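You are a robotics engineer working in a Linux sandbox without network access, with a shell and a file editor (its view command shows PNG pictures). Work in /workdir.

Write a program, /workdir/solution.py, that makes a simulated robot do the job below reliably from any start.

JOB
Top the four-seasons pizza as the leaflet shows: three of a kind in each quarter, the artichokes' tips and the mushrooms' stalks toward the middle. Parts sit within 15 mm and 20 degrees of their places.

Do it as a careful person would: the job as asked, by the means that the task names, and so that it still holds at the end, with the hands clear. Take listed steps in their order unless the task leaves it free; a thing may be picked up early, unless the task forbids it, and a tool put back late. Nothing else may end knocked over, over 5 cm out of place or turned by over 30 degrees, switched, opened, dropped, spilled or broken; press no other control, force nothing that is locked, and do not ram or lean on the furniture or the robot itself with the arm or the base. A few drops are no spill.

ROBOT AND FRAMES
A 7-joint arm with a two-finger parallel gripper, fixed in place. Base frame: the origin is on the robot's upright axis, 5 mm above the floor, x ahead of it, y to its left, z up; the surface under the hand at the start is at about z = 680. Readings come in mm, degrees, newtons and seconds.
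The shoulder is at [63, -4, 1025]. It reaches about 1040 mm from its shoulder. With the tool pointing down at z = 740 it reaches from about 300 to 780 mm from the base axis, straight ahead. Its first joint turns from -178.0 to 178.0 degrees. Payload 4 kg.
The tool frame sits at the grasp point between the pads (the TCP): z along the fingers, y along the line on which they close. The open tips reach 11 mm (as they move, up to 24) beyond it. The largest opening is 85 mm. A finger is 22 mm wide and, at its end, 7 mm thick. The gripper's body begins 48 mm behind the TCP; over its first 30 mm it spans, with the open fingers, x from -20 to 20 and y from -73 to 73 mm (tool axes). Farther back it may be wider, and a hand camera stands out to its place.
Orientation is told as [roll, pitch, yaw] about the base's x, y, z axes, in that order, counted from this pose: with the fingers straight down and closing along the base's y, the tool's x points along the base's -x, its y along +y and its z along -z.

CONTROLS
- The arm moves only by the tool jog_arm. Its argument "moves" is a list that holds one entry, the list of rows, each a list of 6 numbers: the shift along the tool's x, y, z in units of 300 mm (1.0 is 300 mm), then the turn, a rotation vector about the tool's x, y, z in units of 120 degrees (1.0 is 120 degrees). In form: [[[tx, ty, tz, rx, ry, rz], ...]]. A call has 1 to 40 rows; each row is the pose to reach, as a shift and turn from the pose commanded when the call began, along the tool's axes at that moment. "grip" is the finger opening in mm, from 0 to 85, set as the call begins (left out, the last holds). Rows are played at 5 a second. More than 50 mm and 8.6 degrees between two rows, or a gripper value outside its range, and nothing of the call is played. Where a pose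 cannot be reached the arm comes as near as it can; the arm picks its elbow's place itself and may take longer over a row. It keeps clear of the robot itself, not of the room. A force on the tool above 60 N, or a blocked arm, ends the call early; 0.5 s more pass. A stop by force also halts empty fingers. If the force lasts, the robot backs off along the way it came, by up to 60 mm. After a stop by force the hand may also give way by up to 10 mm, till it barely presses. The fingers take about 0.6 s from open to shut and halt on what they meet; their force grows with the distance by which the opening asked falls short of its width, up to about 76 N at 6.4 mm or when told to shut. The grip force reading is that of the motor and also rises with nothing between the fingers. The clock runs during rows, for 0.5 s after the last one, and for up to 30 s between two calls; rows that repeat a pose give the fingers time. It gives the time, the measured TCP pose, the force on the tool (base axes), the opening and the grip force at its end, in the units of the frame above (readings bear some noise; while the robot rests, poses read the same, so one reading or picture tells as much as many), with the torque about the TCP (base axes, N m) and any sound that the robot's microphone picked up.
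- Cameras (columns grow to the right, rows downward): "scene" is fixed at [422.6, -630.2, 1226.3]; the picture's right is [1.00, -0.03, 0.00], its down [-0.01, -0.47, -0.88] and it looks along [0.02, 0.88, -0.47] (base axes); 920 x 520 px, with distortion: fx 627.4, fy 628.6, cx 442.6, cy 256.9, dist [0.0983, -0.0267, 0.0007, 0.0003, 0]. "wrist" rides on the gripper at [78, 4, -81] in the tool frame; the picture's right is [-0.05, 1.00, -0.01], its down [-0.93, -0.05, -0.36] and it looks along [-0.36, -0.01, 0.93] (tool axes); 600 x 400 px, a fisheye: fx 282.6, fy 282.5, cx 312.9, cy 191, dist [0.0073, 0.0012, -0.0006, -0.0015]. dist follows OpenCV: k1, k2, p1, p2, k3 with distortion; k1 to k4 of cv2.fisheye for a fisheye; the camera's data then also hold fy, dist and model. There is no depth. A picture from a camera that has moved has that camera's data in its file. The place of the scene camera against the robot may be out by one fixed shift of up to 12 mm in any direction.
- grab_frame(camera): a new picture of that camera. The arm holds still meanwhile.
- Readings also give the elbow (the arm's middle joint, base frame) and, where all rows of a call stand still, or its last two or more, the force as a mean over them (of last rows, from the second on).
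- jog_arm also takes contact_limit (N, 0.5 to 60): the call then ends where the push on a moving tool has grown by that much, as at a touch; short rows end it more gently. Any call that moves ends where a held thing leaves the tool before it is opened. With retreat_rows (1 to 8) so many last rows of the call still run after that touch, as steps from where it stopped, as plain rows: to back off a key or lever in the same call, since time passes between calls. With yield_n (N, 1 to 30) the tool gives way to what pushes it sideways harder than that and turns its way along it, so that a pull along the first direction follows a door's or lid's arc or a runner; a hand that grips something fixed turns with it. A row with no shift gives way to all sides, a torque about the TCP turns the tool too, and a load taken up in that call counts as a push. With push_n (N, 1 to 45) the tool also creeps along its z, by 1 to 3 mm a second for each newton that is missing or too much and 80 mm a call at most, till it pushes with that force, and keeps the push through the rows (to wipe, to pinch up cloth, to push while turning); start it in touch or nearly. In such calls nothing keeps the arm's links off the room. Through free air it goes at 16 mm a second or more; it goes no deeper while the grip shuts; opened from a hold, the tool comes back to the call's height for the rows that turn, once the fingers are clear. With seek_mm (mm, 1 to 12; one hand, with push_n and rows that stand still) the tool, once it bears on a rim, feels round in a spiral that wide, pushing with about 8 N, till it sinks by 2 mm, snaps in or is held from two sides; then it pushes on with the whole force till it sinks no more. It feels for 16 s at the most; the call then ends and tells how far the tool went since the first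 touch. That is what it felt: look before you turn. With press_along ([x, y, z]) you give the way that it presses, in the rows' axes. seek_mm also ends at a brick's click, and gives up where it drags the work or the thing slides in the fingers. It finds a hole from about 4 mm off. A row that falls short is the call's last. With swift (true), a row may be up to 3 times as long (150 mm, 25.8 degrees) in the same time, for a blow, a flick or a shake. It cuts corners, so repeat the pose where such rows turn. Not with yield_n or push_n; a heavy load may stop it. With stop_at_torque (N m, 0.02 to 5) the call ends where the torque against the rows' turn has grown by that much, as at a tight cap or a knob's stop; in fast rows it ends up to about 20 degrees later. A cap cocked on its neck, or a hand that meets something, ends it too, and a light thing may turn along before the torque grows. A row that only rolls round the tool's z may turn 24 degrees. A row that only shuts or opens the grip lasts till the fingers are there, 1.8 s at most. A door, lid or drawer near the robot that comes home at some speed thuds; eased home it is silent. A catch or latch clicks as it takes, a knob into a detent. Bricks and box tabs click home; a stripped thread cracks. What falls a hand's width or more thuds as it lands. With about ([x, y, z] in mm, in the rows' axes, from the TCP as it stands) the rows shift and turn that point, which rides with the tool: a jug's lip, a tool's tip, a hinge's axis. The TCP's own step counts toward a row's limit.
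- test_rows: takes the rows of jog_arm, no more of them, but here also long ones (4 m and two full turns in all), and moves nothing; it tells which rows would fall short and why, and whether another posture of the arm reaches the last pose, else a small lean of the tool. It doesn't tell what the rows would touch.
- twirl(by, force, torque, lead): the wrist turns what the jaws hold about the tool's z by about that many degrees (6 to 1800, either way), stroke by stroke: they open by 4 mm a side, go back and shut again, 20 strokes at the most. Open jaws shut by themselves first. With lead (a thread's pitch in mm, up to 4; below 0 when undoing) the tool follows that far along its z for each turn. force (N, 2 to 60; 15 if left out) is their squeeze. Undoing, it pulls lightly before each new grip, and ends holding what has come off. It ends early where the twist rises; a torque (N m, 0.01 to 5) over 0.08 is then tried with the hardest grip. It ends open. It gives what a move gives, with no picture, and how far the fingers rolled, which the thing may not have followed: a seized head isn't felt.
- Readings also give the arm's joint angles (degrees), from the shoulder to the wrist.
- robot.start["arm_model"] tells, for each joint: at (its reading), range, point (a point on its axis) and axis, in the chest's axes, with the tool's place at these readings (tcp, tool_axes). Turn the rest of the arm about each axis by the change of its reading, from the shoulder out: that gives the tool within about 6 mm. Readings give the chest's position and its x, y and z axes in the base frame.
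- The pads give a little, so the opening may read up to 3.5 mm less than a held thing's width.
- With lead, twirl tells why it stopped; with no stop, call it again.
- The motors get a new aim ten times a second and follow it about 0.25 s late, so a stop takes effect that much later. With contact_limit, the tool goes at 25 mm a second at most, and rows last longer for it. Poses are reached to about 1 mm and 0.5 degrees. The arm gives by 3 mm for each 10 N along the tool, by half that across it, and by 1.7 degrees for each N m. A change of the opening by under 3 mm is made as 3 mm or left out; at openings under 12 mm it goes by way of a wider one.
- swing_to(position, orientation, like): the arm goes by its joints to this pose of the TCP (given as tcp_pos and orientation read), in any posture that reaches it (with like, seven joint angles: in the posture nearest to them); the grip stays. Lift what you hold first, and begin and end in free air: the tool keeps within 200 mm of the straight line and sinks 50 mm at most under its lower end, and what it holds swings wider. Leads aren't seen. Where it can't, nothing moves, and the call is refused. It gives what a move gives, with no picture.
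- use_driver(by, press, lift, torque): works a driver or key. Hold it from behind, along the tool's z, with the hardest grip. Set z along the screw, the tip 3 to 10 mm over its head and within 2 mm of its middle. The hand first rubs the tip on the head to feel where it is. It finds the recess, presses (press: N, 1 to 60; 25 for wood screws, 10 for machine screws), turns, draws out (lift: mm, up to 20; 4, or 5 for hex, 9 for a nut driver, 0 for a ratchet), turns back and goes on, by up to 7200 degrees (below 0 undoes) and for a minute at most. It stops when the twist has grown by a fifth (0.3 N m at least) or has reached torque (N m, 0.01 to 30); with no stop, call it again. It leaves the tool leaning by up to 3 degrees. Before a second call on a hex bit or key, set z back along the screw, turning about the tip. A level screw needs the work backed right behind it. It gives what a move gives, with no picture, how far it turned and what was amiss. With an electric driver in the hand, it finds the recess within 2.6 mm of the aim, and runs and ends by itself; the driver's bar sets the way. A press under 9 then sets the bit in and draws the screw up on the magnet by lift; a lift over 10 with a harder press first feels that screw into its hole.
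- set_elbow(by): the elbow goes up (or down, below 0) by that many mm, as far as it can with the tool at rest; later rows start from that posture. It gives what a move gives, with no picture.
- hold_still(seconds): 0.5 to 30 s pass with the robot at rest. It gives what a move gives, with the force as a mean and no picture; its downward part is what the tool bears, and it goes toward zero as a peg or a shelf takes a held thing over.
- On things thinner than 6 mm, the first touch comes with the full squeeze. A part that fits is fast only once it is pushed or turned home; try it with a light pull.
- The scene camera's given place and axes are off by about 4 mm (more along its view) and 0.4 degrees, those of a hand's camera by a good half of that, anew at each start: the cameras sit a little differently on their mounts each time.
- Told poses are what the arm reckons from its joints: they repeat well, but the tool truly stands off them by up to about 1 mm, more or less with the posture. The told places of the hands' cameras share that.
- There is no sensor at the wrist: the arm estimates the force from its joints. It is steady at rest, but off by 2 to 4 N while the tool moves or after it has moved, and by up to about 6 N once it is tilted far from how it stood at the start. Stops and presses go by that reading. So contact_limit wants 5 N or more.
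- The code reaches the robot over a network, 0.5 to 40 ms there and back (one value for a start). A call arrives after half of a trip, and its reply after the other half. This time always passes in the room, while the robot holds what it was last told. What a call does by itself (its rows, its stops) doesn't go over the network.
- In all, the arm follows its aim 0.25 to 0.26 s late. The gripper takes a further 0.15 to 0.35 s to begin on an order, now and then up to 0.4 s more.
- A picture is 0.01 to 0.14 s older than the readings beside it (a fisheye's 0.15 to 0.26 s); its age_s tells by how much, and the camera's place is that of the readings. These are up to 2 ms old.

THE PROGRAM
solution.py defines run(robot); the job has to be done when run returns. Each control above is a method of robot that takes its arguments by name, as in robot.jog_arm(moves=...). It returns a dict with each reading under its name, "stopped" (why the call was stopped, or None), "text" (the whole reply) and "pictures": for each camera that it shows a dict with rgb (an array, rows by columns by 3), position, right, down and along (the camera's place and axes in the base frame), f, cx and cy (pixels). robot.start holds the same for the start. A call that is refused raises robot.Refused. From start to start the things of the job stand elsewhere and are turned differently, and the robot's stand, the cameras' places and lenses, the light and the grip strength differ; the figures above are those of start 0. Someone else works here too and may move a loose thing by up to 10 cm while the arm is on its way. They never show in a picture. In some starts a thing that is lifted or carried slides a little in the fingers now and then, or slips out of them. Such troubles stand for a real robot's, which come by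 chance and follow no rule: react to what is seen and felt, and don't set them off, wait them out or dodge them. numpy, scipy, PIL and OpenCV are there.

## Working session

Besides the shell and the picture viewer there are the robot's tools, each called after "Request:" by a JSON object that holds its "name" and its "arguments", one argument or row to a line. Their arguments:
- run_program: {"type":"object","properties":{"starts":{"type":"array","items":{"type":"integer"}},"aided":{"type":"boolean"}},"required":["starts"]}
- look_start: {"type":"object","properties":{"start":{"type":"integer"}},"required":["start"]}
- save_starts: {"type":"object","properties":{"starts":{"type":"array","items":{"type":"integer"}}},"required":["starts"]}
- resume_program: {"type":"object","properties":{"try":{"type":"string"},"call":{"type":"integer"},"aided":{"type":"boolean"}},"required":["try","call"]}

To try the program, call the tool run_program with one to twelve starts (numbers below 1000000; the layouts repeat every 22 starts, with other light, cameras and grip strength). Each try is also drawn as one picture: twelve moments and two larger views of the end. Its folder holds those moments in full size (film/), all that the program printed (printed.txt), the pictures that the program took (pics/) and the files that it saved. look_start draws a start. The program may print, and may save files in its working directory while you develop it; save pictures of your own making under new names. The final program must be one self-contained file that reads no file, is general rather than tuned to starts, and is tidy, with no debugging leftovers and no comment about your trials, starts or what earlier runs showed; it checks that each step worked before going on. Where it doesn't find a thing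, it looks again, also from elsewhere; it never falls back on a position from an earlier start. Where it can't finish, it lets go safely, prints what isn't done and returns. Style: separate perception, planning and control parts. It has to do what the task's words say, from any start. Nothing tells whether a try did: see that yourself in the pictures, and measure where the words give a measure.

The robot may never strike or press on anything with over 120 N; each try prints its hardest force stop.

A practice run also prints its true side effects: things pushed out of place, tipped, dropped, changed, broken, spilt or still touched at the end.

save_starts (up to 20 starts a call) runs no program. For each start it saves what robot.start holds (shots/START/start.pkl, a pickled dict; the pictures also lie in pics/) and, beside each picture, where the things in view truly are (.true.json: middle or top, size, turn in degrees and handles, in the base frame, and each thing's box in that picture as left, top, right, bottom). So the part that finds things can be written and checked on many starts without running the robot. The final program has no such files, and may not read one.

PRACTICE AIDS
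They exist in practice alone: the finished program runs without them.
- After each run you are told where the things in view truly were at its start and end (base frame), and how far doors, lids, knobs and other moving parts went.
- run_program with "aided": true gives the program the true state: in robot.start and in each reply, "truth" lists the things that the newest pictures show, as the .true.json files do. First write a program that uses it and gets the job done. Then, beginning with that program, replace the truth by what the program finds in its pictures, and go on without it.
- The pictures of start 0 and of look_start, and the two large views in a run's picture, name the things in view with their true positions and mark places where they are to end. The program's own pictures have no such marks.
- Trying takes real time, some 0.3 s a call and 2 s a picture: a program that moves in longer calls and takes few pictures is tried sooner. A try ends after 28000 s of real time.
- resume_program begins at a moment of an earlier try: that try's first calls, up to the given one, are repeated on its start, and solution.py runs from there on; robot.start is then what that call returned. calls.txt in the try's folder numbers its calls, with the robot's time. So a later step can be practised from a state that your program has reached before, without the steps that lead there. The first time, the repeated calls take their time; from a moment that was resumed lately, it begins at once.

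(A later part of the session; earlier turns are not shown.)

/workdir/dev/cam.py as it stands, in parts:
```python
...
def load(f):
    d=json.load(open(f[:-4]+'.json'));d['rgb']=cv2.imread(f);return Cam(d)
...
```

View /workdir/runs/026_start100/film.png

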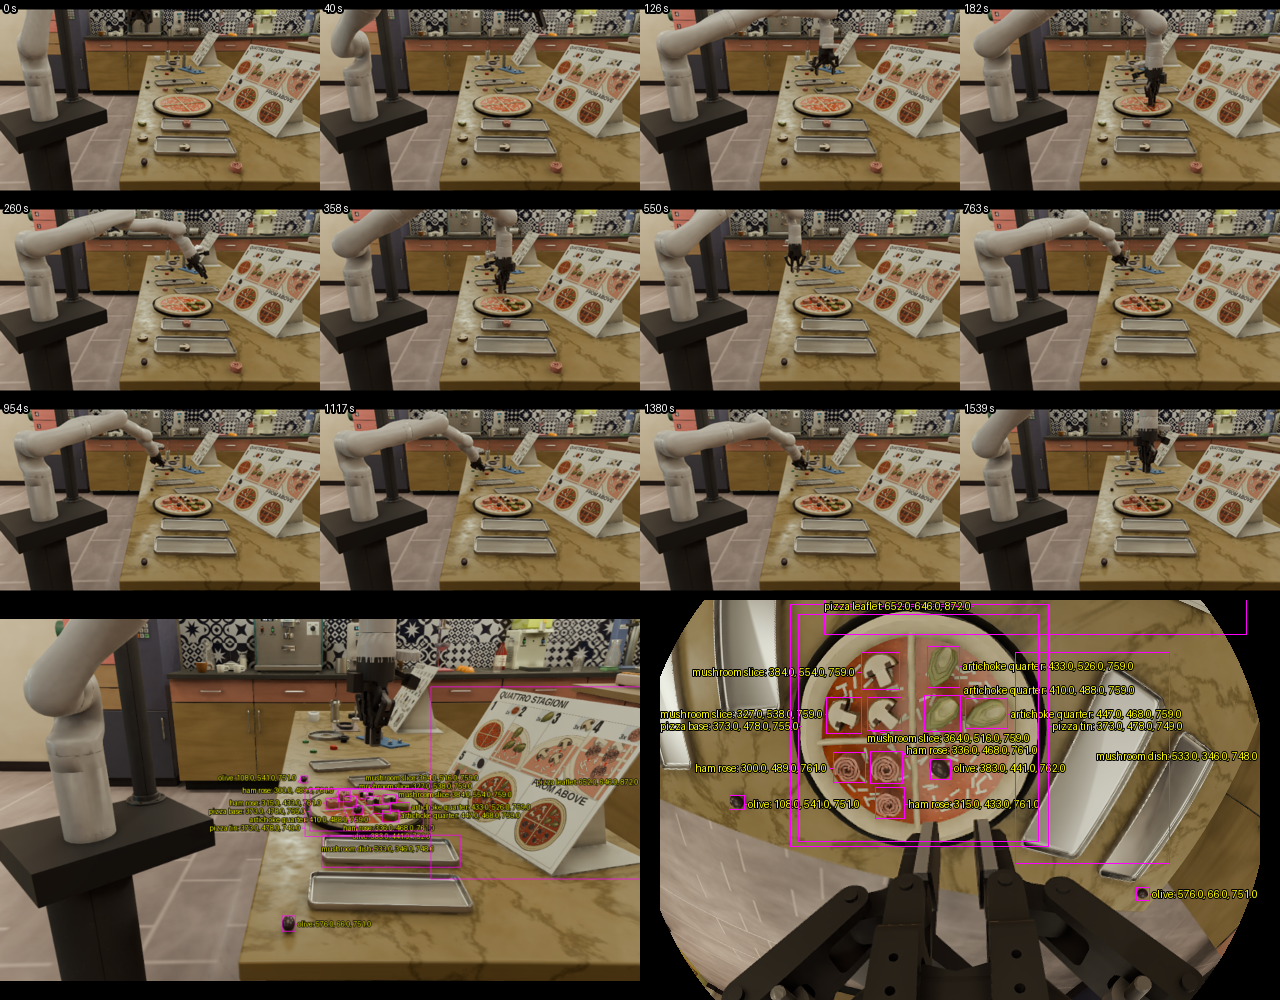

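```bash
cd /workdir; cat dev/src/55_space.py dev/src/60_transfer.py dev/src/35_relief.py; cat dev/hook_log.py
```

```text
class Space:
    """Where the hand can be and go among the things on the table."""
    MARGIN = 20.0           # Kept from tall things wherever that is possible.
    TIGHTEST = -4.0         # The balls that stand for the hand are that much too large.
    TRAVEL_HEIGHT = 72.0    # Of the grasp point over the table.

    def __init__(self, reach, view):
        self.reach, self.relief = reach, None
        self.mount = view.hand.axes.T @ (view.position - view.hand.point)
        self.sight = view.hand.axes.T @ view.axes @ unit(np.array([0.0, -0.22, 1.0]))
        fingers = [(0, side * y, z, radius) for side in (1, -1)
                   for y, z, radius in ((26, 6, 20), (36, -32, 28))]
        body = [(0, 44, -72, 32), (0, -44, -72, 32), (*self.mount + (0, 0, -14), 34),
                (-24, 0, -115, 38), (25, 0, -115, 42),
                *((0, 0, -z, 50) for z in range(160, 320, 50))]
        self.balls = np.array(fingers + body, float)
        self.body = slice(len(fingers), None)

    def room(self, hand):
        """The least distance of the hand and the forearm from what is on the table."""
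        if self.relief is None:
            return np.inf
        forearm = self.reach.wrist(hand) - np.outer(np.linspace(60, self.reach.fore, 5),
                                                    self.reach.joints(hand)[1])
        middles = np.r_[hand.to_world(self.balls[:, :3]), forearm]
        radii = np.r_[self.balls[:, 3], np.full(len(forearm), 60)]
        over_dishes = (middles[:, 2] - radii)[self.body] - self.relief.table - 25
        return min((self.relief.room_at(middles) - radii).min(), over_dishes.min())

    def room_down_to(self, *goals):
        """The least room at poses and over them, or none at all if one is out of reach."""
        hands = [goal.shifted(rise * UP) for goal in goals for rise in (0, HOVER)]
        return min(map(self.room, hands)) if all(map(self.reach.allows, hands)) else -np.inf

    def viewpoints(self, target, distance, offsets, near, toward=None):
        """Hand poses, at level offsets from one another, whose camera shows a target.

        The camera looks nearly straight down, or from the direction `toward` if given.
        """
        out = self.reach.outward(target)
        usual_yaw, _ = yaw_and_lean(near.axes @ POINTING_DOWN)
        usual_yaw += out - self.reach.outward(near.point)
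        slants = [(abs(angle), angle * heading(out + 90)[:2]) for angle in range(-48, 49, 8)]
        if toward is not None:
            axis = unit(np.cross(UP, toward))[:2]
            slants = [(abs(angle - 20), angle * axis) for angle in (10, 20, 30)]
        options = sorted(itertools.product(range(-180, 180, 30), slants),
                         key=lambda option: abs(option[0]) + 8 * option[1][0])
        best, most_room = None, 0.0
        for turn, (_, lean) in options:
            axes = turned(usual_yaw + turn, lean) @ POINTING_DOWN
            back = -axes @ self.sight if toward is None else toward
            if -back @ axes @ self.sight < 0.85 or abs(-back @ axes[:, 0] - self.sight[0]) > 0.15:
                continue
            point = target[:3] + distance * back - axes @ self.mount
            hands = [Hand(point + axes[:, :2] @ offset, axes) for offset in offsets]
            if all(self.reach.allows(hand) for hand in hands):
                room = min(self.room(hand) for hand in hands)
                if room > self.MARGIN:
                    return hands
                if room > most_room:
                    best, most_room = hands, room
        return best

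    def survey(self, pizza, side):
        """Two rows of poses, high over the table, whose pictures cover all within reach."""
        out = self.reach.outward(pizza)
        rows = []
        for ahead, way in ((-30, -1), (170, 1)):
            rows.append([])
            middle = pizza[:3] + SURVEY_HEIGHT * UP + ahead * heading(out)
            for aside in np.arange(-495, 496, 55) * way:
                camera = middle + aside * heading(out + 90)
                direction = self.reach.outward(camera)
                camera -= heading(direction) * max(0, gap(camera, self.reach.shoulder) - 660)
                yaw = out + wrap(direction - out) / 2 - 90 * side
                rows[-1].append(self.looking_down(camera, yaw))
        return rows

    def looking_down(self, camera, yaw):
        """The hand pose that has the camera at a point, with the table below well in view."""
        hand = hand_at(camera, yaw, 12 * heading(yaw + 90)[:2])
        for _ in range(3):
            hand = self.reach.eased(Hand(camera - hand.axes @ self.mount, hand.axes))
        return hand

    def route(self, start, goal):
        """Poses up, across and down to a goal: the shortest way with room, else the widest."""
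        wanted = min(self.MARGIN, self.room(start) - 2, self.room(goal) - 2)
        detours = [None] + [(end, distance * heading(angle)) for end in (0, 1)
                            for distance in (100, 200) for angle in range(0, 360, 45)]

        def length(option):
            rise, detour = option
            via = start.point if detour is None else (start, goal)[detour[0]].point + detour[1]
            return 3 * rise + gap(start.point, via) + gap(via, goal.point) + 100 * bool(detour)

        best, most_room = None, min(0.0, wanted) - 10
        for rise, detour in sorted(itertools.product((0, 50, 120, 200, 300), detours), key=length):
            stops = [start, *self._stops(start, goal, rise, detour), goal]
            path = [hand for a, b in zip(stops, stops[1:]) for hand in self.reach.line(a, b)]
            if all(self.reach.allows(hand, SLACK) for hand in path):
                room = min((self.room(hand) for hand in path), default=np.inf)
                if room >= wanted:
                    return path
                if room > most_room:
                    best, most_room = path, room
        return best

    def _stops(self, start, goal, rise, detour):
        level = self.relief.table + self.TRAVEL_HEIGHT + rise if self.relief else -np.inf
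        ends = [self.reach.eased(hand.shifted(UP * max(0, level - hand.point[Z])))
                for hand in (start, goal)]
        if detour is None:
            return ends
        via = ends[detour[0]].point + detour[1]
        turns = [turned(self.reach.outward(via) - self.reach.outward(end.point)) for end in ends]
        middle = [self.reach.eased(Hand(via, turn @ end.axes)) for turn, end in zip(turns, ends)]
        return [ends[0], *middle, ends[1]]


@dataclass(eq=False)
class Place:
    """Where a topping belongs, in the frame of the pizza."""
    kind: Kind
    spot: np.ndarray

    def pose(self, pizza, part):
        return pose_vector(*to_world(pizza, self.spot), pizza[YAW] + bearing(-self.spot),
                           part.pose[SIZE], part.pose[TALL])

    def errors(self, pizza, part):
        """How far a part is from sitting here: a distance and an angle."""
        goal = self.pose(pizza, part)
        turn = wrap(part.pose[YAW] - goal[YAW], self.kind.period)
        return np.linalg.norm(part.pose[:3] - goal[:3]), np.linalg.norm([turn, *part.pose[LEAN_X:]])

    def holds(self, pizza, part, tolerance):
        return part.kind is self.kind and np.less(self.errors(pizza, part), tolerance).all()


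@dataclass
class Transfer:
    """A way to take a part and to set it down."""
    way: tuple              # The angle, pitch and shift that grasp_pose() takes.
    opening: float
    extra_turn: float       # By how much it is set down turned from its goal.
    area_met: float         # Of rims under the fingers.
    cost: float


def grasp_pose(part, angle, pitch, shift):
    """The hand round a part, and the part's width between the fingers.

    They close at an angle to the part, pitched about that line and shifted across it.
    """
    frame = turned(part.pose[YAW], part.pose[LEAN_X:])
    axes = frame @ turned(angle - 90, pitch * heading(angle)[:2]) @ POINTING_DOWN
    outline = to_world(part.pose, part.kind.footprint)
    along = outline @ axes[:, 1]
    ends = along.min(), along.max()
    middle = np.mean([outline[np.abs(along - end) < 1.5].mean(0) for end in ends], 0)
    middle += axes[:, 1] * (np.mean(ends) - middle @ axes[:, 1])
    slope, width = axes[:, 0] @ frame[:, 2], np.ptp(along)
    contact = np.clip(shift - 14 * slope, -6, 6)
    height = part.kind.tip_height + abs(slope) * FINGER_HALF_WIDTH + slope * contact
    return Hand(middle + height * frame[:, 2] - axes @ (contact, 0, tip_reach(width)), axes), width


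def touch_pose(part, axes):
    """The hand with the lowest part of its fingertips on the top of a part."""
    tips = finger_points(SLIDE_OPENING) @ axes.T
    lowest = tips[tips[:, Z] < tips[:, Z].min() + 1].mean(0)
    return Hand(to_world(part.pose, part.kind.top) - lowest, axes)


def between_pads(part, hand):
    """The middle and width of a part along the line on which the pads close.

    Its turn is known only roughly, so the width is taken at its largest.
    """
    rim = part.kind.footprint + 0.6 * part.kind.height * UP
    spans = []
    for turn in (-3, 0, 3):
        x, y, _ = ((to_world(part.pose + pose_vector(yaw=turn), rim) - hand.point) @ hand.axes).T
        spans.append(y[np.abs(x) < np.abs(x).min() + FINGER_HALF_WIDTH + 1.5])
    widest = max(spans, key=np.ptp)
    return (widest.min() + widest.max()) / 2, np.ptp(widest)


def on_pizza(pose, pizza):
    return gap(pose, pizza) < TIN_RADIUS * pizza[SIZE]


def headroom(points, pizza):
    """How far points have to rise to clear the pizza's strips and crust."""
    local = (points - pizza[:3]) @ turned(pizza[YAW])
    into_strip = STRIP_HALF_WIDTH * pizza[SIZE] - np.abs(local[:, :2]).min(1)
    into_crust = np.hypot(local[:, 0], local[:, 1]) - SAUCE_RADIUS * pizza[SIZE]
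    heights = np.maximum(STRIP_HEIGHT * np.clip((into_strip + 1.5) / 3, 0, 1),
                         CRUST_HEIGHT * np.clip((into_crust + 1.5) / 9, 0, 1))
    return max(0.0, (heights * pizza[TALL] + 0.7 - local[:, 2]).max())


def crowding(points, others):
    """A cost for points that come near other toppings."""
    bodies = [to_world(other.pose, other.kind.body) for other in others
              if gap(other.pose, points.mean(0)) < 85]
    if not bodies:
        return 0.0
    return float(np.interp(cdist(points, np.vstack(bodies)).min(), (1.8, 3, 6), (60, 12, 0)))


def plan_transfer(space, part, goal, pizza, others, clutter, tried):
    """The cheapest way to bring a part to a goal, or None; grasps `tried` before are avoided.

    Where the arm can't turn the part far enough in one go, it is turned as far as it can be.
    """
    def weigh(way, extra_turn, cost):
        grasp, width = grasp_pose(part, *way)
        release = hand_to_bring(part.pose, grasp, goal + pose_vector(yaw=extra_turn))
        fingers = release.to_world(finger_points(width + LET_GO))
        taking, opening, area = _best_opening(grasp, width, pizza, others, clutter)
        repeats = sum(abs(grasp.axes[:, 1] @ hand.axes[:, 1]) > 0.95
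                      and gap(grasp.point, hand.point) < 25 for hand in tried)
        cost += taking + 2 * headroom(fingers, pizza) + crowding(fingers, others) + 10 * repeats
        return Transfer(way, opening, extra_turn, area, cost)

    for shortfall in (0, 30, -30, 60, -60, 90, -90, 135, -135, 180):
        options = []
        for (angle, cost), flip, extra_turn in itertools.product(
                part.kind.grips, (0, 180), shortfall + np.arange(0, 360, part.kind.period)):
            pitches = _pitches(space, part, angle + flip, goal + pose_vector(yaw=extra_turn))
            for (pitch, strain), shift in itertools.product(pitches, (0, 5, -5)):
                options.append(weigh((angle + flip, pitch, shift), extra_turn,
                                     cost + strain + abs(shift)))
        if options:
            return min(options, key=lambda option: option.cost)
    return None


def better_slid(part, transfer, clutter, slides, tries):
    """Whether to slide a part (once more) before the next try to take it.

    An olive may roll, and it stands high enough to be gripped above a rim.
    """
    if transfer is None:
        return True
    gain = clutter.around(part.pose[None, :3])[0] - clutter.around(part.pose[:3] + SLIDES).min()
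    signs_of_a_rim = sum([transfer.area_met > 11, gain > 0.09, tries > 0])
    patience = (0 if part.kind is OLIVE else 3) + tries // 2
    return slides < patience and (signs_of_a_rim >= 2 or transfer.cost > 55)


def plan_slide(space, part, clutter):
    """Hand axes and a shift that draw a part away from rims, tall things and the end of reach."""
    spots = part.pose[:3] + SLIDES
    too_near = np.maximum(0, 110 - space.relief.room_at(spots + 60 * UP))
    too_far = np.maximum(0, np.hypot(*(spots - space.reach.shoulder).T[:2]) - 720)
    ranks = np.argsort(400 * clutter.around(spots) + too_near + too_far)
    leans = [size * heading(angle)[:2] for size in (10, 20, 30, 42) for angle in range(0, 360, 30)]
    for shift in SLIDES[ranks[:16:2]]:
        ways = {}
        for yaw, lean in itertools.product(range(0, 360, 30), [(0, 0), *leans]):
            hand = touch_pose(part, turned(part.pose[YAW] + yaw, lean) @ POINTING_DOWN)
            room = space.room_down_to(hand, hand.shifted(shift))
            if room > space.TIGHTEST:
                pitch, roll = np.degrees(np.arcsin(hand.axes[Z, :2]))
                ways[_awkwardness(pitch, room) + 0.5 * abs(roll) + abs(heading(yaw)[Y])] = hand.axes
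        if ways:
            return ways[min(ways)], shift
    return None


def _awkwardness(pitch, room):
    """A cost for want of room and for pitch; below zero that gives the camera a flat view."""
    return 0.3 * abs(pitch) + 0.5 * max(0, -pitch - 10) + 1.5 * max(0, Space.MARGIN - room)


def _pitches(space, part, angle, goal):
    """Pitches at which the hand can both take a part and set it down, each with a cost."""
    for pitch in (0, 10, -10, 18, -18, 26, -26, 34, -34, 42, -42):
        grasp, _ = grasp_pose(part, angle, pitch, 0)
        room = space.room_down_to(grasp, hand_to_bring(part.pose, grasp, goal))
        if room > space.TIGHTEST:
            yield pitch, _awkwardness(pitch, room)
        if room > space.MARGIN:
            return


def _best_opening(grasp, width, pizza, others, clutter):
    """The least cost of lowering the fingers round a part, the opening and the area met."""
    options = []
    for play, cost in ((14, 0), (9, 2), (5.5, 7)):
        fingers, area = grasp.to_world(finger_points(width + play)), 0.0
        if on_pizza(grasp.point, pizza):
            cost += 5 * headroom(fingers, pizza)
        else:
            area = clutter.area_met(grasp, width, width + play)
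        cost += 1.5 * np.sqrt(area) + 0.12 * area + crowding(fingers, others)
        options.append((cost, width + play, area))
    return min(options)


class DepthMap:
    """Depths under the first of two pictures that were taken side by side."""
    FOCAL, HALF, DISPARITIES = 200.0, 320, 112

    def __init__(self, first, second):
        self.origin = first.position
        self.base = np.linalg.norm(second.position - first.position)
        across = unit(second.position - first.position)
        along = unit(np.cross(across, UP))
        self.axes = np.array([across, along, np.cross(across, along)])
        (left, seen), (right, also_seen) = (view.sample(view.position + self.rays(1), view.rgb,
                                                        view.clear) for view in (first, second))
        matcher = cv2.StereoSGBM_create(0, self.DISPARITIES, 5, P1=300, P2=2400, disp12MaxDiff=1,
                                        preFilterCap=31, uniquenessRatio=12, speckleWindowSize=80,
                                        speckleRange=1, mode=cv2.STEREO_SGBM_MODE_HH)
        border = ((0, 0), (self.DISPARITIES, 0), (0, 0))
        shift = matcher.compute(np.pad(left, border), np.pad(right, border))
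        shift = shift[:, self.DISPARITIES:] / 16.0
        rows, columns = np.indices(shift.shape)
        partner = np.clip(columns - shift, 0, 2 * self.HALF).astype(int)
        both = ndimage.binary_erosion(seen > 0.99, iterations=3)
        both &= ndimage.binary_erosion(also_seen > 0.99, iterations=3)[rows, partner]
        self.shift = np.where(both & (shift > 2), shift, np.nan).astype(np.float32)

    def rays(self, step):
        return plane_grid(self.axes[2] * self.FOCAL, self.HALF, step, *self.axes[:2])

    def points(self, lowest, highest):
        points = self.origin + self.rays(2) * (self.base / self.shift[::2, ::2, None])
        return points[(points[..., 2] > lowest) & (points[..., 2] < highest)]

    def verdict(self, points):
        """Per point: 1 if a surface is seen there, -1 if something behind it, else 0."""
        local = (points - self.origin) @ self.axes.T
        scale = self.FOCAL / np.maximum(local[:, 2], 1)
        column, row = np.round(local[:, :2].T * scale + self.HALF).astype(int)
        inside = (np.minimum(column, row) >= 0) & (np.maximum(column, row) <= 2 * self.HALF)
        ratio = np.where(inside, self.shift[row * inside, column * inside], np.nan)
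        ratio = ratio / (self.base * scale)
        return (np.abs(ratio - 1) < 0.04).astype(np.int8) - (ratio < 0.93)


class Relief:
    """The height of what stands on the table, and the free room around it."""
    CELL, HALF, LOWEST, TALL, HIGHEST = 10.0, 850.0, 36.0, 92.0, 340.0

    def __init__(self, pairs, middle, table):
        self.table = table
        self.corner = np.r_[middle[:2] - self.HALF, table]
        maps = [DepthMap(*pair) for pair in pairs]
        points = np.vstack([depths.points(table + self.LOWEST, table + self.HIGHEST)
                            for depths in maps])
        points = points[np.abs(points[:, :2] - middle[:2]).max(1) < self.HALF]
        verdicts = np.array([depths.verdict(points) for depths in maps])
        agreeing, denying = (verdicts > 0).sum(0), (verdicts < 0).sum(0)
        self.points = points[(agreeing >= 2) & (agreeing > denying)]
        self.heights = np.zeros((round(2 * self.HALF / self.CELL) + 1,) * 2)
        cells = tuple(np.round((self.points - self.corner)[:, :2].T / self.CELL).astype(int))
        np.maximum.at(self.heights, cells, self.points[:, 2] - table)
        counts = np.zeros_like(self.heights)
        np.add.at(counts, cells, 1)
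        self.heights[ndimage.uniform_filter(counts, 3) < 1.5] = 0
        # Reflections in steel pass for low things, so only what rises higher is kept.
        raised, tall = self.heights > 0, self.heights > self.TALL
        things, count = ndimage.label(raised, np.ones((3, 3)))
        raised &= np.bincount(things[tall], minlength=count + 1)[things] >= 6
        tall &= raised
        raised &= ndimage.distance_transform_edt(~tall, self.CELL) <= 55
        self.heights *= ndimage.binary_opening(raised, np.ones((3, 3))) | tall
        levels = np.arange(0, self.HIGHEST + 150, self.CELL)
        solid = (self.heights[..., None] > 0) & (levels < self.heights[..., None] + self.CELL / 2)
        solid[0, 0, 0] = True
        self.room = ndimage.distance_transform_edt(~solid, self.CELL).astype(np.float32)

    def room_at(self, points):
        """The distance from points to the nearest tall thing."""
        cells = (np.reshape(points, (-1, 3)) - self.corner).T / self.CELL
        room = ndimage.map_coordinates(self.room, cells, order=1, mode="nearest")
        return room.reshape(np.shape(points)[:-1])




# ---- dev hook ----
_run=run
def run(robot):
    import pickle,time,traceback,builtins
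    G=globals();log=open('log.txt','w',buffering=1);ev=open('ev.pkl','wb');S=dict(n=0,truth=[],depth=0,cook=None);t0=time.time()
    NM={'artichoke':'artichoke quarter','mushroom':'mushroom slice'}
    def L(*a): builtins.print(*a,file=log)
    def R(x,d=1): return np.round(np.asarray(x,float),d).tolist()
    def plain(x):
        if isinstance(x,View):return ('view',getattr(x,'id',-1))
        if isinstance(x,Part):return ('part',x.kind.name,x.pose.copy(),x.score)
        if isinstance(x,Hand):return ('hand',x.point,x.axes)
        if isinstance(x,Kind):return ('kind',x.name)
        if isinstance(x,Transfer):return dict(x.__dict__)
        if isinstance(x,(list,tuple)):return [plain(y) for y in x]
        if isinstance(x,np.ndarray):return x.copy()
        return x if isinstance(x,(int,float,str,np.floating,np.bool_)) else None
    def true_of(p):
        T=[t for t in S['truth'] if t['name']==NM.get(p.kind.name,p.kind.name) and 'centre' in t]
        if not T:return ''
        t=min(T,key=lambda t:gap(t['centre'],p.pose))
        return f" err {R(p.pose[:2]-t['centre'][:2])} z{p.pose[2]-t['foot_top_z'][0]:.1f} yaw{wrap(p.pose[3]-t['yaw'],p.kind.period):.0f} tilt{t['tilt']}"
    def show(x):
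        if isinstance(x,Part):return f"{x.kind.name[:4]} {R(x.pose[:4])} {R(x.pose[4:],2)} s{x.score:.2f}"+true_of(x)
        if isinstance(x,Transfer):return str(R([*x.way,x.opening,x.extra_turn,x.cost]))+' HEM'*int(x.area_met>11 or x.cost>55)
        if isinstance(x,(list,tuple)):return '; '.join(show(y) for y in x[:16])
        if isinstance(x,np.ndarray):return str(R(x,2)) if x.size<10 else ''
        if isinstance(x,Kind):return x.name
        return str(x)[:40]
    def spy(name):
        f=G[name]
        def g(*a,**k):
            A=plain(a);S['depth']+=1;t=time.process_time()
            try:r=f(*a,**k)
            finally:S['depth']-=1
            if not S['depth']:L(f"  {name}[{S['n']}] {time.process_time()-t:.1f}s",show(r));pickle.dump((name,A,plain(r)),ev)
            return r
        G[name]=g
    for n in 'track measure_part pose_in_hand plan_transfer measure_pizza follow_pizza pizza_in_place find_parts find_drawing read_drawing mount_error quarter_turn'.split():
        if n in G:spy(n)
    def look(self):
        r=self.robot.grab_frame(camera='wrist');v=View(r['pictures']['wrist'],self.hand,self.opening,self.mount_error)
        S['n']+=1;v.id=S['n'];T=r.get('truth') or [];S['truth']=T['things'] if isinstance(T,dict) else T
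        pickle.dump(('look',v.id,{**{k:v.__dict__[k] for k in('opening','position','axes','focal','centre','lens')},'png':cv2.imencode('.png',v.rgb)[1],'hand':(v.hand.point,v.hand.axes),'truth':S['truth']}),ev);ev.flush()
        return v
    Arm.look=look
    _arr=Arm._arrived
    def arr(self,reading,goal):
        r=_arr(self,reading,goal)
        if S.get('feel') is not None:S['feel'].append((f"{self.hand.point[2]-goal.point[2]:.1f}/{self.push:.1f}" if S.get('press') else f"{reading['grasp_force']}")+'!'*(not r));return r
        y,l=yaw_and_lean(self.hand.axes@POINTING_DOWN)
        L(f"    t{reading['time']:.0f}/{time.time()-t0:.0f} at {R(self.hand.point)} y{y:.0f} l{np.hypot(*l):.0f} off {np.linalg.norm(self.hand.point-goal.point):.1f} {np.linalg.norm(turn_between(self.hand,goal)):.1f} w{S.get('ask',85):.1f}/{self.opening} g{reading['grasp_force']} F{reading['contact_force']} j{[int(j) for j in self.joints]}",'STOP '+str(reading['stopped'])[:150] if reading['stopped'] else '',reading.get('sound') or '')
        return r
    Arm._arrived=arr
    _fo=Arm.follow
    def fo(self,path,opening=None,*a,**k):
        if opening is not None:S['ask']=opening
        return _fo(self,path,opening,*a,**k)
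    Arm.follow=fo
    _fe=Arm.feel
    def fe(self):
        S['feel']=[];r=_fe(self);L(f"  feel {S.get('ask',85):.1f} {self.opening} {r:.2f}",*S['feel']);S['feel']=None;return r
    Arm.feel=fe
    _pr=Cook.press
    def pr(self,goal):
        S['feel']=[];S['press']=1
        try:_pr(self,goal)
        finally:L(f"  PRESS {self.arm.commanded.point[2]-goal.point[2]:.1f} g{self.arm.reading['grasp_force']}",*S['feel']);S['feel']=None;S['press']=0
    Cook.press=pr
    _lo=Cook.lower
    def lo(self,goal):
        r=_lo(self,goal)
        if r:L(f"  LEFT {r:.1f}")
        return r
    Cook.lower=lo
    _rel=Relief.__init__
    def rel(self,*a):_rel(self,*a);pickle.dump(('relief',{**self.__dict__,'points':self.points[::8].astype(np.float32),'room':self.room.astype(np.float16)},None),ev)
    Relief.__init__=rel
    _fill=Cook.fill
    def fill(self,place,*a):
        S['cook']=self
        if not self.filled(place,self.FAIR):L('FILL',place.kind.name,R(place.spot[:2]))
        return _fill(self,place,*a)
    Cook.fill=fill
    G['print']=lambda *a:(builtins.print(*a) if a[0][0].isupper() else 0,L('PRINT',*a))
    try:_run(robot)
    except Exception:L(traceback.format_exc());builtins.print(traceback.format_exc()[-600:])
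    c=S['cook']
    if c:pickle.dump(('end',[c.pizza,plain(c.parts)],S['truth']),ev)
    if c:
        try:
            T=[t for t in S['truth'] if t['name']=='pizza base']
            for pl in c.places if T else []:
                P=T[0];pz=pose_vector(*P['centre'][:2],0,c.pizza[3]+wrap(P['yaw']-c.pizza[3],90),P['size'][0]/290,1)
                g=to_world(pz,pl.spot);Q=[t for t in S['truth'] if t['name']==NM.get(pl.kind.name,pl.kind.name)]
                t=min(Q,key=lambda t:gap(t['centre'],g),default=None)
                S.setdefault('res',[]).append(f"{gap(t['centre'],g):.0f}/{abs(wrap(t['yaw']-pz[3]-bearing(-pl.spot),pl.kind.period)):.0f}"+(f"t{t['tilt']}" if t['tilt']>3 else '') if t else 'none')
            L('RESULT',*S.get('res',[]),f"quarter {wrap(T[0]['yaw']-c.pizza[3]):.0f}" if T else c.pizza.round(1))
        except Exception:L(traceback.format_exc())
    ev.close();L('END',round(time.time()-t0))
```

```bash
cd /workdir; ls runs/026_start100/pics/*.png | wc -l; tail -5 runs/026_start100/calls.txt | cut -c1-200; python3 - <<'E'
import glob,json,cv2,numpy as np
fs=sorted(glob.glob('runs/026_start100/pics/*_wrist.json'),key=lambda f:int(f.split('/')[-1].split('_')[0]))
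print(len(fs), json.load(open(fs[5])).keys())
for f in fs[95:190]:
    j=json.load(open(f)); print(f.split('/')[-1][:4],np.round(j['position']).astype(int).tolist(),end=' | ')
E
```

```text
276
770 1532.2 s jog_arm
771 1536.8 s jog_arm
772 1536.8 s grab_frame
773 1538.5 s jog_arm
774 1538.6 s grab_frame
275 dict_keys(['position', 'right', 'down', 'along', 'f', 'cx', 'cy', 'fy', 'dist', 'model', 'age_s'])
338_ [381, 505, 912] | 340_ [140, 649, 924] | 342_ [214, 619, 922] | 345_ [145, 672, 883] | 348_ [143, 672, 856] | 357_ [311, 358, 893] | 362_ [310, 357, 899] | 365_ [527, 272, 920] | 367_ [454, 304, 922] | 371_ [440, 345, 887] | 375_ [440, 344, 858] | 383_ [246, 542, 895] | 387_ [246, 541, 900] | 389_ [32, 766, 929] | 391_ [110, 788, 930] | 394_ [103, 768, 914] | 397_ [103, 767, 886] | 406_ [384, 468, 922] | 410_ [384, 466, 926] | 412_ [-78, 623, 920] | 415_ [-38, 691, 921] | 417_ [-58, 697, 883] | 420_ [-60, 696, 855] | 428_ [378, 484, 893] | 434_ [-42, 547, 1008] | 436_ [-32, 656, 1023] | 438_ [-143, 666, 1025] | 441_ [-151, 556, 1010] | 443_ [-162, 743, 916] | 445_ [-115, 806, 931] | 447_ [-135, 662, 985] | 449_ [-77, 749, 1016] | 451_ [-169, 801, 1048] | 453_ [-228, 714, 1016] | 455_ [-240, 870, 888] | 457_ [-166, 900, 895] | 460_ [-241, 870, 888] | 463_ [-169, 901, 890] | 466_ [-243, 867, 887] | 468_ [-171, 901, 893] | 471_ [-225, 884, 894] | 473_ [-148, 895, 882] | 477_ [-226, 883, 894] | 479_ [-149, 895, 882] | 482_ [-228, 882, 893] | 484_ [-150, 897, 883] | 487_ [-230, 881, 892] | 489_ [-151, 897, 886] | 493_ [-231, 880, 891] | 495_ [-153, 898, 887] | 498_ [-232, 878, 891] | 500_ [-155, 898, 889] | 503_ [-233, 876, 890] | 505_ [-156, 899, 890] | 509_ [-236, 876, 887] | 511_ [-160, 900, 891] | 514_ [-237, 874, 888] | 516_ [-162, 900, 891] | 519_ [-238, 872, 888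] | 521_ [-164, 901, 890] | 525_ [-239, 870, 888] | 527_ [-168, 900, 892] | 530_ [-241, 869, 884] | 532_ [-171, 902, 895] | 535_ [-225, 884, 894] | 537_ [-146, 894, 882] | 541_ [-226, 883, 894] | 543_ [-148, 895, 882] | 546_ [-227, 883, 893] | 548_ [-149, 897, 883] | 551_ [-228, 881, 893] | 553_ [-151, 896, 884] | 556_ [-230, 880, 892] | 558_ [-152, 898, 886] | 562_ [-231, 879, 890] | 564_ [-155, 900, 888] | 567_ [-233, 878, 889] | 569_ [-158, 899, 890] | 572_ [380, 552, 1014] | 574_ [448, 510, 1014] | 576_ [-238, 873, 889] | 578_ [-163, 901, 893] | 582_ [-239, 870, 888] | 584_ [-165, 901, 893] | 587_ [-241, 869, 883] | 589_ [-169, 902, 895] | 592_ [-243, 868, 883] | 594_ [-170, 903, 893] | 597_ [-226, 883, 894] | 599_ [-146, 894, 881] | 603_ [-226, 882, 893] | 605_ [-148, 895, 884] | 608_ [-229, 882, 893] | 610_ [-151, 897, 884] | 613_ [-228, 880, 893] | 
```

```bash
cd /workdir; cat dev/src/40_parts.py; sed -n 1,221p dev/src/10_models.py
```

```text
@dataclass(eq=False)
class Part:
    """A topping as it was last seen, and how well its model fitted."""
    kind: Kind
    pose: np.ndarray
    score: float


class Mosaic:
    """Pictures merged into one that is seen from straight above."""

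    def __init__(self, views, middle, half, step):
        self.grid, self.step = plane_grid(middle, half, step), step
        total, weights = 0.0, 0.0
        for view in views:
            channels, seen = view.sample(self.grid, view.channels, view.clear)
            steepness = cv2.resize(view.steepness(self.grid[::8, ::8]), seen.shape)
            weight = ((seen > 0.99) * (steepness > 0.5) * steepness ** 60).astype(np.float32)
            total, weights = total + channels * weight[..., None], weights + weight
        self.seen = weights > 0
        nearest = ndimage.distance_transform_edt(~self.seen, return_distances=False,
                                                 return_indices=True)
        self.channels = (total / (weights[..., None] + 1e-30))[tuple(nearest)]
        self.edges = cv2.split(edge_field(self.channels) * self.seen[..., None])

    def _summed(self, image, offsets, weights):
        """At each cell, the weighted sum of an image at level offsets from it."""
        cells = np.round(offsets[:, :2] / self.step).astype(int)
        half = np.abs(cells).max()
        kernel = np.zeros((2 * half + 1,) * 2, np.float32)
        np.add.at(kernel, (cells[:, 1] + half, cells[:, 0] + half), weights)
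        return cv2.filter2D(image, -1, kernel)

    def scores(self, shape, yaw, size):
        """What score() gives for a shape of this turn and size, at every cell."""
        frame = (turned(yaw) * size * (shape.radii or 1)).T
        tops = shape.edges[shape.edges[:, 6] == 0]
        points, (u, v, _) = tops[:, :3] @ frame, unit(tops[:, 3:6] @ frame).T
        total = (self._summed(self.edges[0], points, (v * v - u * u) / len(tops))
                 - self._summed(self.edges[1], points, 2 * u * v / len(tops)))
        for channel, high, low in shape.contrasts:
            values, points = self.channels @ np.float32(channel), np.r_[high, low] @ frame
            wanted, share = np.r_[np.ones(len(high)), -np.ones(len(low))], 1 / len(points)
            spread = np.sqrt(self._summed(values ** 2, points, share)
                             - self._summed(values, points, share) ** 2 + 0.04 ** 2)
            agreement = self._summed(values, points, (wanted - wanted.mean()) * share) / spread
            total += agreement / len(shape.contrasts)
        return total / 2 * self.seen

    def guesses(self, shape, period, like, allowed, count=7):
        """The likeliest poses of a shape; size, height and level are those of pose `like`."""
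        best, turn = np.zeros((2, *self.seen.shape), np.float32)
        for yaw in np.arange(0, period, 15):
            scores = self.scores(shape, yaw, like[SIZE]) * allowed
            turn[scores > best] = yaw
            best = np.maximum(best, scores)
        peaks = (best == ndimage.maximum_filter(best, round(30 / self.step))) & (best > 0.12)
        order = np.argsort(-best[peaks])[:count]
        return [pose_vector(x, y, like[Z], yaw, like[SIZE], like[TALL])
                for (x, y, _), yaw in zip(self.grid[peaks][order], turn[peaks][order])]


def find_parts(views, kinds, like, half, relief):
    """What looks like toppings within `half` of pose `like`, the likeliest first."""
    step = (views[0].position[Z] - like[Z]) / 320
    mosaic = Mosaic(views, like[:3] + 12 * UP, half, step)
    allowed = relief.room_at(mosaic.grid) > 12
    found = []
    for kind, shape in ((kind, shape) for kind in kinds for shape in kind.shapes):
        for guess in mosaic.guesses(shape, kind.period, like, allowed):
            seeing = [view for view in views if view.shows(guess[:3], 20)]
            seeing.sort(key=lambda view: -view.steepness(guess[:3]))
            if len(seeing) >= 2:
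                found.append(Part(kind, *fit(seeing[:4], shape, guess, pose_vector(1.5, 1.5, 5, 8),
                                             rounds=7)))
    found = sorted((part for part in found if part.score > LIKELY), key=lambda part: -part.score)
    return [part for index, part in enumerate(found)
            if all(gap(part.pose, better.pose) > 14 for better in found[:index])]


def track(view, part, shift, turn):
    """A part in one picture, at its known level and within a shift and turn of its pose."""
    shape = part.kind.shapes[0]
    turns = np.arange(-min(turn, part.kind.period / 2), min(turn + 1, part.kind.period / 2), 15)
    spots = plane_grid(part.pose[:3], shift, 1.5).reshape(-1, 3)
    poses = np.c_[spots, np.tile(part.pose[YAW:], (len(spots), 1))]
    leaders = []
    for trials in (poses + pose_vector(yaw=yaw) for yaw in turns):
        ratings = score([view], shape, trials)
        leaders.append((trials[ratings.argmax()], ratings.max()))
    leaders.sort(key=lambda found: -found[1])
    fits = [fit([view], shape, pose, pose_vector(0.7, 0.7, 0, 8), rounds=6, count=60)
            for pose, _ in leaders[:3]]
    return Part(part.kind, *max(fits, key=lambda found: found[1]))


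def track_held(view, part):
    """A part in the fingers: as it was gripped, unless another pose fits clearly better."""
    seen = track(view, part, 9, 30)
    near = part.pose + [pose_vector(x, y, 0, 2 * turn)
                        for x, y, turn in itertools.product((-1.5, 0, 1.5), repeat=3)]
    slid = seen.score > score([view], part.kind.shapes[0], near).max() + 0.1
    return seen if slid else Part(part.kind, part.pose, seen.score)


def shown(part, view):
    """Whether a part that was tracked is really in the picture; flat views fit less well."""
    return part.score > part.kind.sure - 0.4 * max(0, 0.8 - view.steepness(part.pose[:3]))


def refine(views, part):
    """A part's pose from several pictures; it leans only if that fits much better."""
    shape = part.kind.shapes[0]
    level = Part(part.kind, *fit(views, shape, part.pose, pose_vector(0.5, 0.5, 1, 4)))
    if shape.radii:
        return level
    rise = np.radians(10) * part.kind.height
    leaning = Part(part.kind, *fit(views, shape, level.pose, [
        pose_vector(x=0.7), pose_vector(y=0.7), pose_vector(z=1.5), pose_vector(yaw=4),
        pose_vector(y=rise, lean=(10, 0)), pose_vector(x=-rise, lean=(0, 10))], rounds=12))
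    better = leaning.score > level.score + 0.05 and np.hypot(*leaning.pose[LEAN_X:]) > 8
    return leaning if better else level


def measure_part(views, part):
    """A part near where it was last seen, from close pictures taken side by side."""
    upright = Part(part.kind, np.r_[part.pose[:LEAN_X], 0, 0], 0.0)
    spots = [track(view, upright, 12, 180) for view in views]
    top = 0.8 * part.kind.height * UP
    pose = max(spots, key=lambda spot: spot.score).pose.copy()
    pose[:3] = nearest_to_rays([view.position for view in views],
                               [spot.pose[:3] + top for spot in spots]) - top
    if part.kind is HAM:
        # Its spiral fits nearly as well when it is turned by one of its waves.
        pose, _ = max((fit(views, HAM.shapes[0], pose + pose_vector(yaw=turn),
                           pose_vector(0.5, 0.5, 1, 6)) for turn in range(-75, 76, 25)),
                      key=lambda found: found[1])
    return refine(views, Part(part.kind, pose, 0.0))


class Clutter:
    """Sharp edges around a part: they mark rims and things that a finger could meet."""
    HALF = 70

    def __init__(self, views, part):
        self.middle = part.pose[:3] + 8 * UP
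        grid = plane_grid(self.middle, self.HALF, 1.0)
        own = to_world(part.pose, np.r_[part.kind.footprint, part.kind.body])
        fields, count = [], 1e-3
        for view in views:
            mask = view.clear.copy()
            cv2.fillConvexPoly(mask, cv2.convexHull(view.project(own).round().astype(np.int32)), 0)
            channels, seen = view.sample(grid, view.channels, mask)
            seen = ndimage.distance_transform_edt(seen > 0.99) > 5
            fields.append(edge_field(channels) * seen[..., None])
            count += seen
        sharp = np.clip((np.linalg.norm(fields, axis=-1).sum(0) / count - 0.4) / 0.25, 0, 1)
        hidden = self._run_on(unit(sum(fields)) * sharp[..., None], count > 1)
        self.density = cv2.GaussianBlur(np.where(count > 1, sharp, hidden), (0, 0), 1.5)

    @staticmethod
    def _run_on(field, seen):
        """Straight edges, drawn on into what the part hides."""
        lines, ticks = [], plane_grid((0, 0, 0), 35, 1.0)
        for angle in range(0, 180, 5):
            kernel = np.clip(1 - np.abs(ticks @ heading(angle)), 0, 1)
            lines.append(cv2.filter2D(field @ heading(2 * angle)[:2], -1, kernel)
                         / np.maximum(cv2.filter2D(seen.astype(float), -1, kernel), 20))
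        return np.clip((np.max(lines, axis=0) - 0.35) / 0.3, 0, 1)

    def _at(self, points):
        cells = np.moveaxis(points - self.middle, -1, 0)[1::-1] + self.HALF
        return ndimage.map_coordinates(self.density, cells, order=1)

    def around(self, points):
        """The share of the ground about each point that lies on or behind a sharp edge.

        Such an edge may also be the table's own.
        """
        radii = np.arange(8.0, self.HALF)
        rays = self.middle + [np.outer(radii, heading(angle)) for angle in range(0, 360, 3)]
        blocked = np.maximum.accumulate(np.minimum(1, self._at(rays) / 0.7) ** 3, axis=-1)
        weights = radii * np.exp(-((points[:, None, None] - rays)[..., :2] ** 2).sum(-1) / 650)
        return (weights * blocked).sum((1, 2)) / weights.sum((1, 2))

    def area_met(self, hand, width, opening):
        """How much of the ground that closing fingers sweep lies on or behind a sharp edge."""
        side, x, y = np.meshgrid((1, -1), np.arange(-FINGER_HALF_WIDTH, FINGER_HALF_WIDTH + 1),
                                 np.arange(opening / 2 + FINGER_THICKNESS, width / 2, -1))
        points = hand.to_world(np.stack([x, side * y, np.full_like(x, tip_reach(opening))], -1))
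        return np.maximum.accumulate(self._at(points)[..., ::-1] ** 3, axis=-1).sum()


# ----------------------------------------------------------------------------------------
# Models of the gripper, the pizza and the toppings (for a pizza 290 mm across)
# ----------------------------------------------------------------------------------------

FULLY_OPEN = 85.0
FINGER_HALF_WIDTH = 11.0
FINGER_THICKNESS = 7.0

SAUCE_RADIUS = 116.0
TIN_RADIUS = 157.5
STRIP_HALF_WIDTH = 3.7
STRIP_HEIGHT = 5.0
CRUST_HEIGHT = 11.0
CHEESE_THICKNESS = 0.5
SAUCE_OVER_TABLE = 12.0
USUAL_TALL = 0.95
SAUCE_GRID = plane_grid((0, 0, 0), 120, 1.0)
PLACES = np.array([np.array([(32, 32, 0), (32, 80, 0), (80, 32, 0)]) @ turned(quarter).T
                   for quarter in (0, 90, 180, 270)])

# Weights on a picture's channels (brightness, red over green, green over blue).
BRIGHT = (1.0, 0.0, 0.0)
RED = (0.0, 1.0, 0.0)
GREEN = (0.0, -1.0, 0.7)
PINK = (0.0, 1.0, -0.7)
WARM = (1.0, 0.5, 0.25)
GOLDEN = (1.0, 0.25, 0.3)


def tip_reach(opening):
    """How far the fingertips stand beyond the grasp point; they swing on 57 mm links."""
    return 11.0 + 0.93 * (np.sqrt(57.15 ** 2 - (opening / 2 - 4.9) ** 2) - 43.0)


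def finger_blocks(opening):
    """Corner points, in the tool frame, of convex blocks that cover the fingers."""
    inner, tip = opening / 2, tip_reach(opening)
    sections = [(12, inner - 0.5, inner + 9, tip + 1), (13, inner - 0.5, inner + 16, tip - 12),
                (14, inner - 0.5, inner + 18, tip - 32), (21, inner - 3, inner + 38, tip - 40),
                (21, 2, 75, -70)]
    for side in (1, -1):
        for pair in zip(sections, sections[1:]):
            yield np.array([(x, side * y, z) for half, near, far, z in pair
                            for x in (-half, half) for y in np.linspace(near, far, 3)])


def finger_points(opening):
    """Points, in the tool frame, that fill the ends of both fingers; the tips come first."""
    return np.array([(x, side * (opening / 2 + y), tip_reach(opening) - back)
                     for back in (0, 4, 8, 13, 19, 27, 36) for side in (1, -1)
                     for x in np.linspace(-FINGER_HALF_WIDTH, FINGER_HALF_WIDTH, 7)
                     for y in np.linspace(0, FINGER_THICKNESS * (1 if back < 12 else 2), 3)])


def arc(radius_x, radius_y, start=0.0, end=360.0, x=0.0, count=40):
    angles = np.radians(np.linspace(start, end, count))
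    return np.c_[x + radius_x * np.cos(angles), radius_y * np.sin(angles)]


def at_height(points, z):
    points = np.asarray(points, float)
    return np.c_[points, np.full(len(points), z)]


def on_page(points):
    """Points as seen from above, drawn on an upright page."""
    return points[..., :2] @ np.array([(1.0, 0.0, 0.0), (0.0, 0.0, 1.0)])


def mirrored(points):
    """Points with y >= 0, followed by their mirror images in reverse order."""
    points = np.asarray(points, float)
    return np.r_[points, points[::-1] * (1, -1)]


def edge(line, z, spacing=2.0, foot=False):
    """Rows of (point, direction, foot) along an anticlockwise line at one height.

    A foot edge shows only where the wall above it faces the camera.
    """
    line = at_height(line, z)
    run = np.r_[0, np.cumsum(np.linalg.norm(np.diff(line, axis=0), axis=1))]
    stops = np.linspace(0, run[-1], max(2, round(run[-1] / spacing) + 1))
    points = np.stack([np.interp(stops, run, column) for column in line.T], 1)
    return np.c_[(points[1:] + points[:-1]) / 2, unit(np.diff(points, axis=0)),
                 np.full(len(points) - 1, float(foot))]


@dataclass
class Shape:
    """How a thing looks: its edges, and contrasts given as (channel, high, low points)."""
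    edges: np.ndarray
    contrasts: list
    radii: tuple = None     # An ellipsoid's; its points then lie in the plane of its outline.


@dataclass(eq=False)
class Kind:
    """A kind of topping. Its model's x axis is to point at the middle of the pizza."""
    name: str
    shapes: list            # How it looks from close by and, where that differs, from afar.
    outline: np.ndarray
    top: tuple              # Where fingertips can be laid on it.
    period: float           # The turn after which it looks the same.
    grips: list             # Closing directions from its x axis, each with a cost.
    tip_height: float       # Of the gripping fingertips over its foot.
    squeeze: float          # By how much the fingers first close beyond its width.
    sure: float             # The least score at which a close picture counts as showing it.

    @property
    def height(self):
        return self.top[Z]

    @cached_property
    def footprint(self):
        return edge(self.outline, 0, 1.0)[:, :3]

    @cached_property
    def body(self):
        """Points that fill it."""
        return np.vstack([edge(self.outline * share, self.height * level, 3.0)[:, :3]
                          for share in (1, 0.7, 0.35) for level in (0.3, 0.65, 1)])


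def artichoke():
    def layer(length, width):
        return (outline + (22, 0)) * (length, width) - (21.3, 0)

    outline = mirrored([(22.6, 0), (22.6, 1.7), (10.5, 11.2), (-10.9, 14.2), (-20.3, 9),
                        (-22.5, 3.7)])
    edges = np.r_[edge(outline, 13), edge(outline, 0, 3.0, foot=True),
                  edge(layer(0.8, 0.73), 14.3, 6.0), edge(layer(0.52, 0.38), 16.5, 4.0)]
    leaves = edge(outline * 0.88, 13, 4.0)[:, :3]
    around = edge(outline * (1.25, 1.4), 7, 5.0)[:, :3]
    pale = at_height(np.r_[arc(7, 3.5, x=-11, count=12), arc(3, 1, x=-11, count=5)], 16.5)
    shape = Shape(edges, [(GREEN, leaves, around), (BRIGHT, pale, leaves[leaves[:, 0] > -12])])
    return Kind("artichoke", [shape], outline, (-3, 0, 13.0), 360.0,
                [(90, 0), (75, 5), (105, 5), (0, 12)], 4.5, 0.0, 0.42)


def mushroom():
    top = 13.2
    cap = arc(19.1, 19.6, 90, 270, x=1.2)
    outline = np.r_[cap, [(1.2, -6.2), (17.9, -6.9), (17.9, 6.9), (1.2, 6.2), (1.2, 19.6)]]
    gill = np.array([(1.5, 14.3), (-4.2, 14.3), (-4.2, 7.4), (1.5, 7.4)])
    edges = np.r_[edge(outline, top), edge(outline, 0, 3.0, foot=True),
                  edge(gill, top), edge(gill * (1, -1), top)]
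    flesh = mirrored([(x, 3) for x in range(-13, 16, 4)] + [(-8, 8), (-8, 11.5), (-11, 7)])
    gills = mirrored([(x, y) for x in (-2.6, -1.2, 0.2) for y in (9.2, 10.8, 12.4)])
    skin = arc(18.3, 18.8, 95, 265, x=1.2, count=10)
    shape = Shape(edges, [(BRIGHT, at_height(flesh, top), at_height(np.r_[gills, skin], top))])
    return Kind("mushroom", [shape], outline, (-4, 0, top), 360.0,
                [(90, 0), (0, 1), (52, 4), (128, 4), (22, 8), (158, 8)], 4.5, 0.4, 0.5)


def ham():
    top = 17.3

    def spiral(radius, turns):
        """A line along the rolled slice, and the heights of its wavy top."""
        along = np.linspace(turns, 0, round(32 * turns))
        circle = np.c_[-np.cos(2 * np.pi * along), np.sin(2 * np.pi * along)]
        return (radius - 4.18 * along)[:, None] * circle, top + 0.85 * np.sin(33.65 * along - 2)

    rim, groove, band = spiral(18.75, 1), spiral(15.3, 2.5), spiral(17.5, 2.9)
    tail = [(-18.75, -0.8), (-15.3, -0.8)]
    outside = np.r_[edge(*rim), edge(rim[0], 0, 3.0, foot=True)]
    edges = np.r_[outside, edge(*groove, 4.0), edge(tail, top - 1, 1.0)]
    hole = at_height(arc(0.6, 0.6, count=12) + (1.3, -0.6), top)
    close = Shape(edges, [(BRIGHT, at_height(*band), np.r_[at_height(*groove), hole])])
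    body = at_height(np.r_[arc(12, 12, count=16), arc(7, 7, count=12)], top)
    far = Shape(outside, [(PINK, body, at_height(arc(23, 23), 9)), (BRIGHT, body, hole)])
    return Kind("ham rose", [close, far], arc(17.6, 17.6), (0, 0, top), 360.0,
                [(angle, 0) for angle in range(0, 180, 20)], 6.0, 1.1, 0.42)


def olive():
    shape = Shape(edge(arc(1, 1), 0, 0.14),
                  [(WARM, at_height(arc(1.25, 1.25), 0), at_height(arc(0.8, 0.8), 0))],
                  (14.0, 10.0, 10.0))
    return Kind("olive", [shape], arc(14, 10), (0, 0, 20.0), 180.0,
                [(90, 0), (0, 10)], 4.5, 0.6, 0.48)


def pizza_shapes():
    """The pizza in its tin, and as the leaflet draws it."""
    cross = [np.array([(12, y), (108, y)]) @ turned(angle)[:2, :2]
             for angle in (0, 90, 180, 270) for y in (0, STRIP_HALF_WIDTH, -STRIP_HALF_WIDTH)]
    sides = [edge(line, 2, 5.0) for index, line in enumerate(cross) if index % 3]
    edges = np.vstack([edge(arc(SAUCE_RADIUS, SAUCE_RADIUS, count=90), 1, 8.0), *sides])
    strips = np.vstack([edge(line, 4, 8.0)[:, :3] for line in cross[::3]])
    sauce = np.vstack([arc(radius, radius, 22.5, 337.5, count=8) for radius in range(30, 111, 16)])
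    crust, tin = at_height(arc(128, 128), 9), at_height(arc(152, 152), 2)
    real = Shape(np.r_[edges, edge(arc(TIN_RADIUS, TIN_RADIUS, count=90), 2, 12.0)],
                 [(RED, at_height(sauce, 0), np.r_[strips, crust]), (BRIGHT, crust, tin)])
    margin = np.vstack([arc(106, 106, angle + 9, angle + 81, count=12)
                        for angle in range(0, 360, 90)])
    drawn = Shape(np.c_[on_page(edges[:, :3]), on_page(edges[:, 3:6]), edges[:, 6]],
                  [(RED, on_page(margin), on_page(np.r_[strips, crust]))])
    return real, drawn


def pads_shape():
    """The edges of the open finger pads, about the grasp point of a hand pointing down."""
    near, far, inner, seam, outer, tip, back = -10.3, 8.8, 41.8, 44.6, 49.6, -7.6, 27.2
    lines = np.array([((near, outer, back), (near, outer, tip)),
                      ((near, seam, back), (near, seam, tip)),
                      ((near, inner, tip), (near, outer, tip)),
                      ((near, seam, back), (near, outer, back)),
                      ((near, inner, tip), (far, inner, tip)),
                      ((far, inner, tip), (far, inner, back))])
    return Shape(np.array([np.r_[a + share * (b - a), unit(b - a), 0]
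                           for a, b in np.r_[lines, lines * (1, -1, 1)]
                           for share in np.linspace(0.15, 0.85, 8)]), [])


ARTICHOKE, MUSHROOM, HAM, OLIVE = KINDS = artichoke(), mushroom(), ham(), olive()
PIZZA, DRAWN_PIZZA = pizza_shapes()
PADS = pads_shape()
```

```bash
cd /workdir; python3 - <<'E'
import cv2,numpy as np
ids=[420,428,434,436,443,447,455,457]
im=[cv2.imread(f'runs/026_start100/pics/{i}_wrist.png') for i in ids]
for a,i in zip(im,ids): cv2.putText(a,str(i),(5,20),0,0.7,(0,255,255),2)
cv2.imwrite('view/a.jpg',np.vstack([np.hstack(im[i:i+2]) for i in range(0,8,2)]))
E
```

```text
(no output)
```

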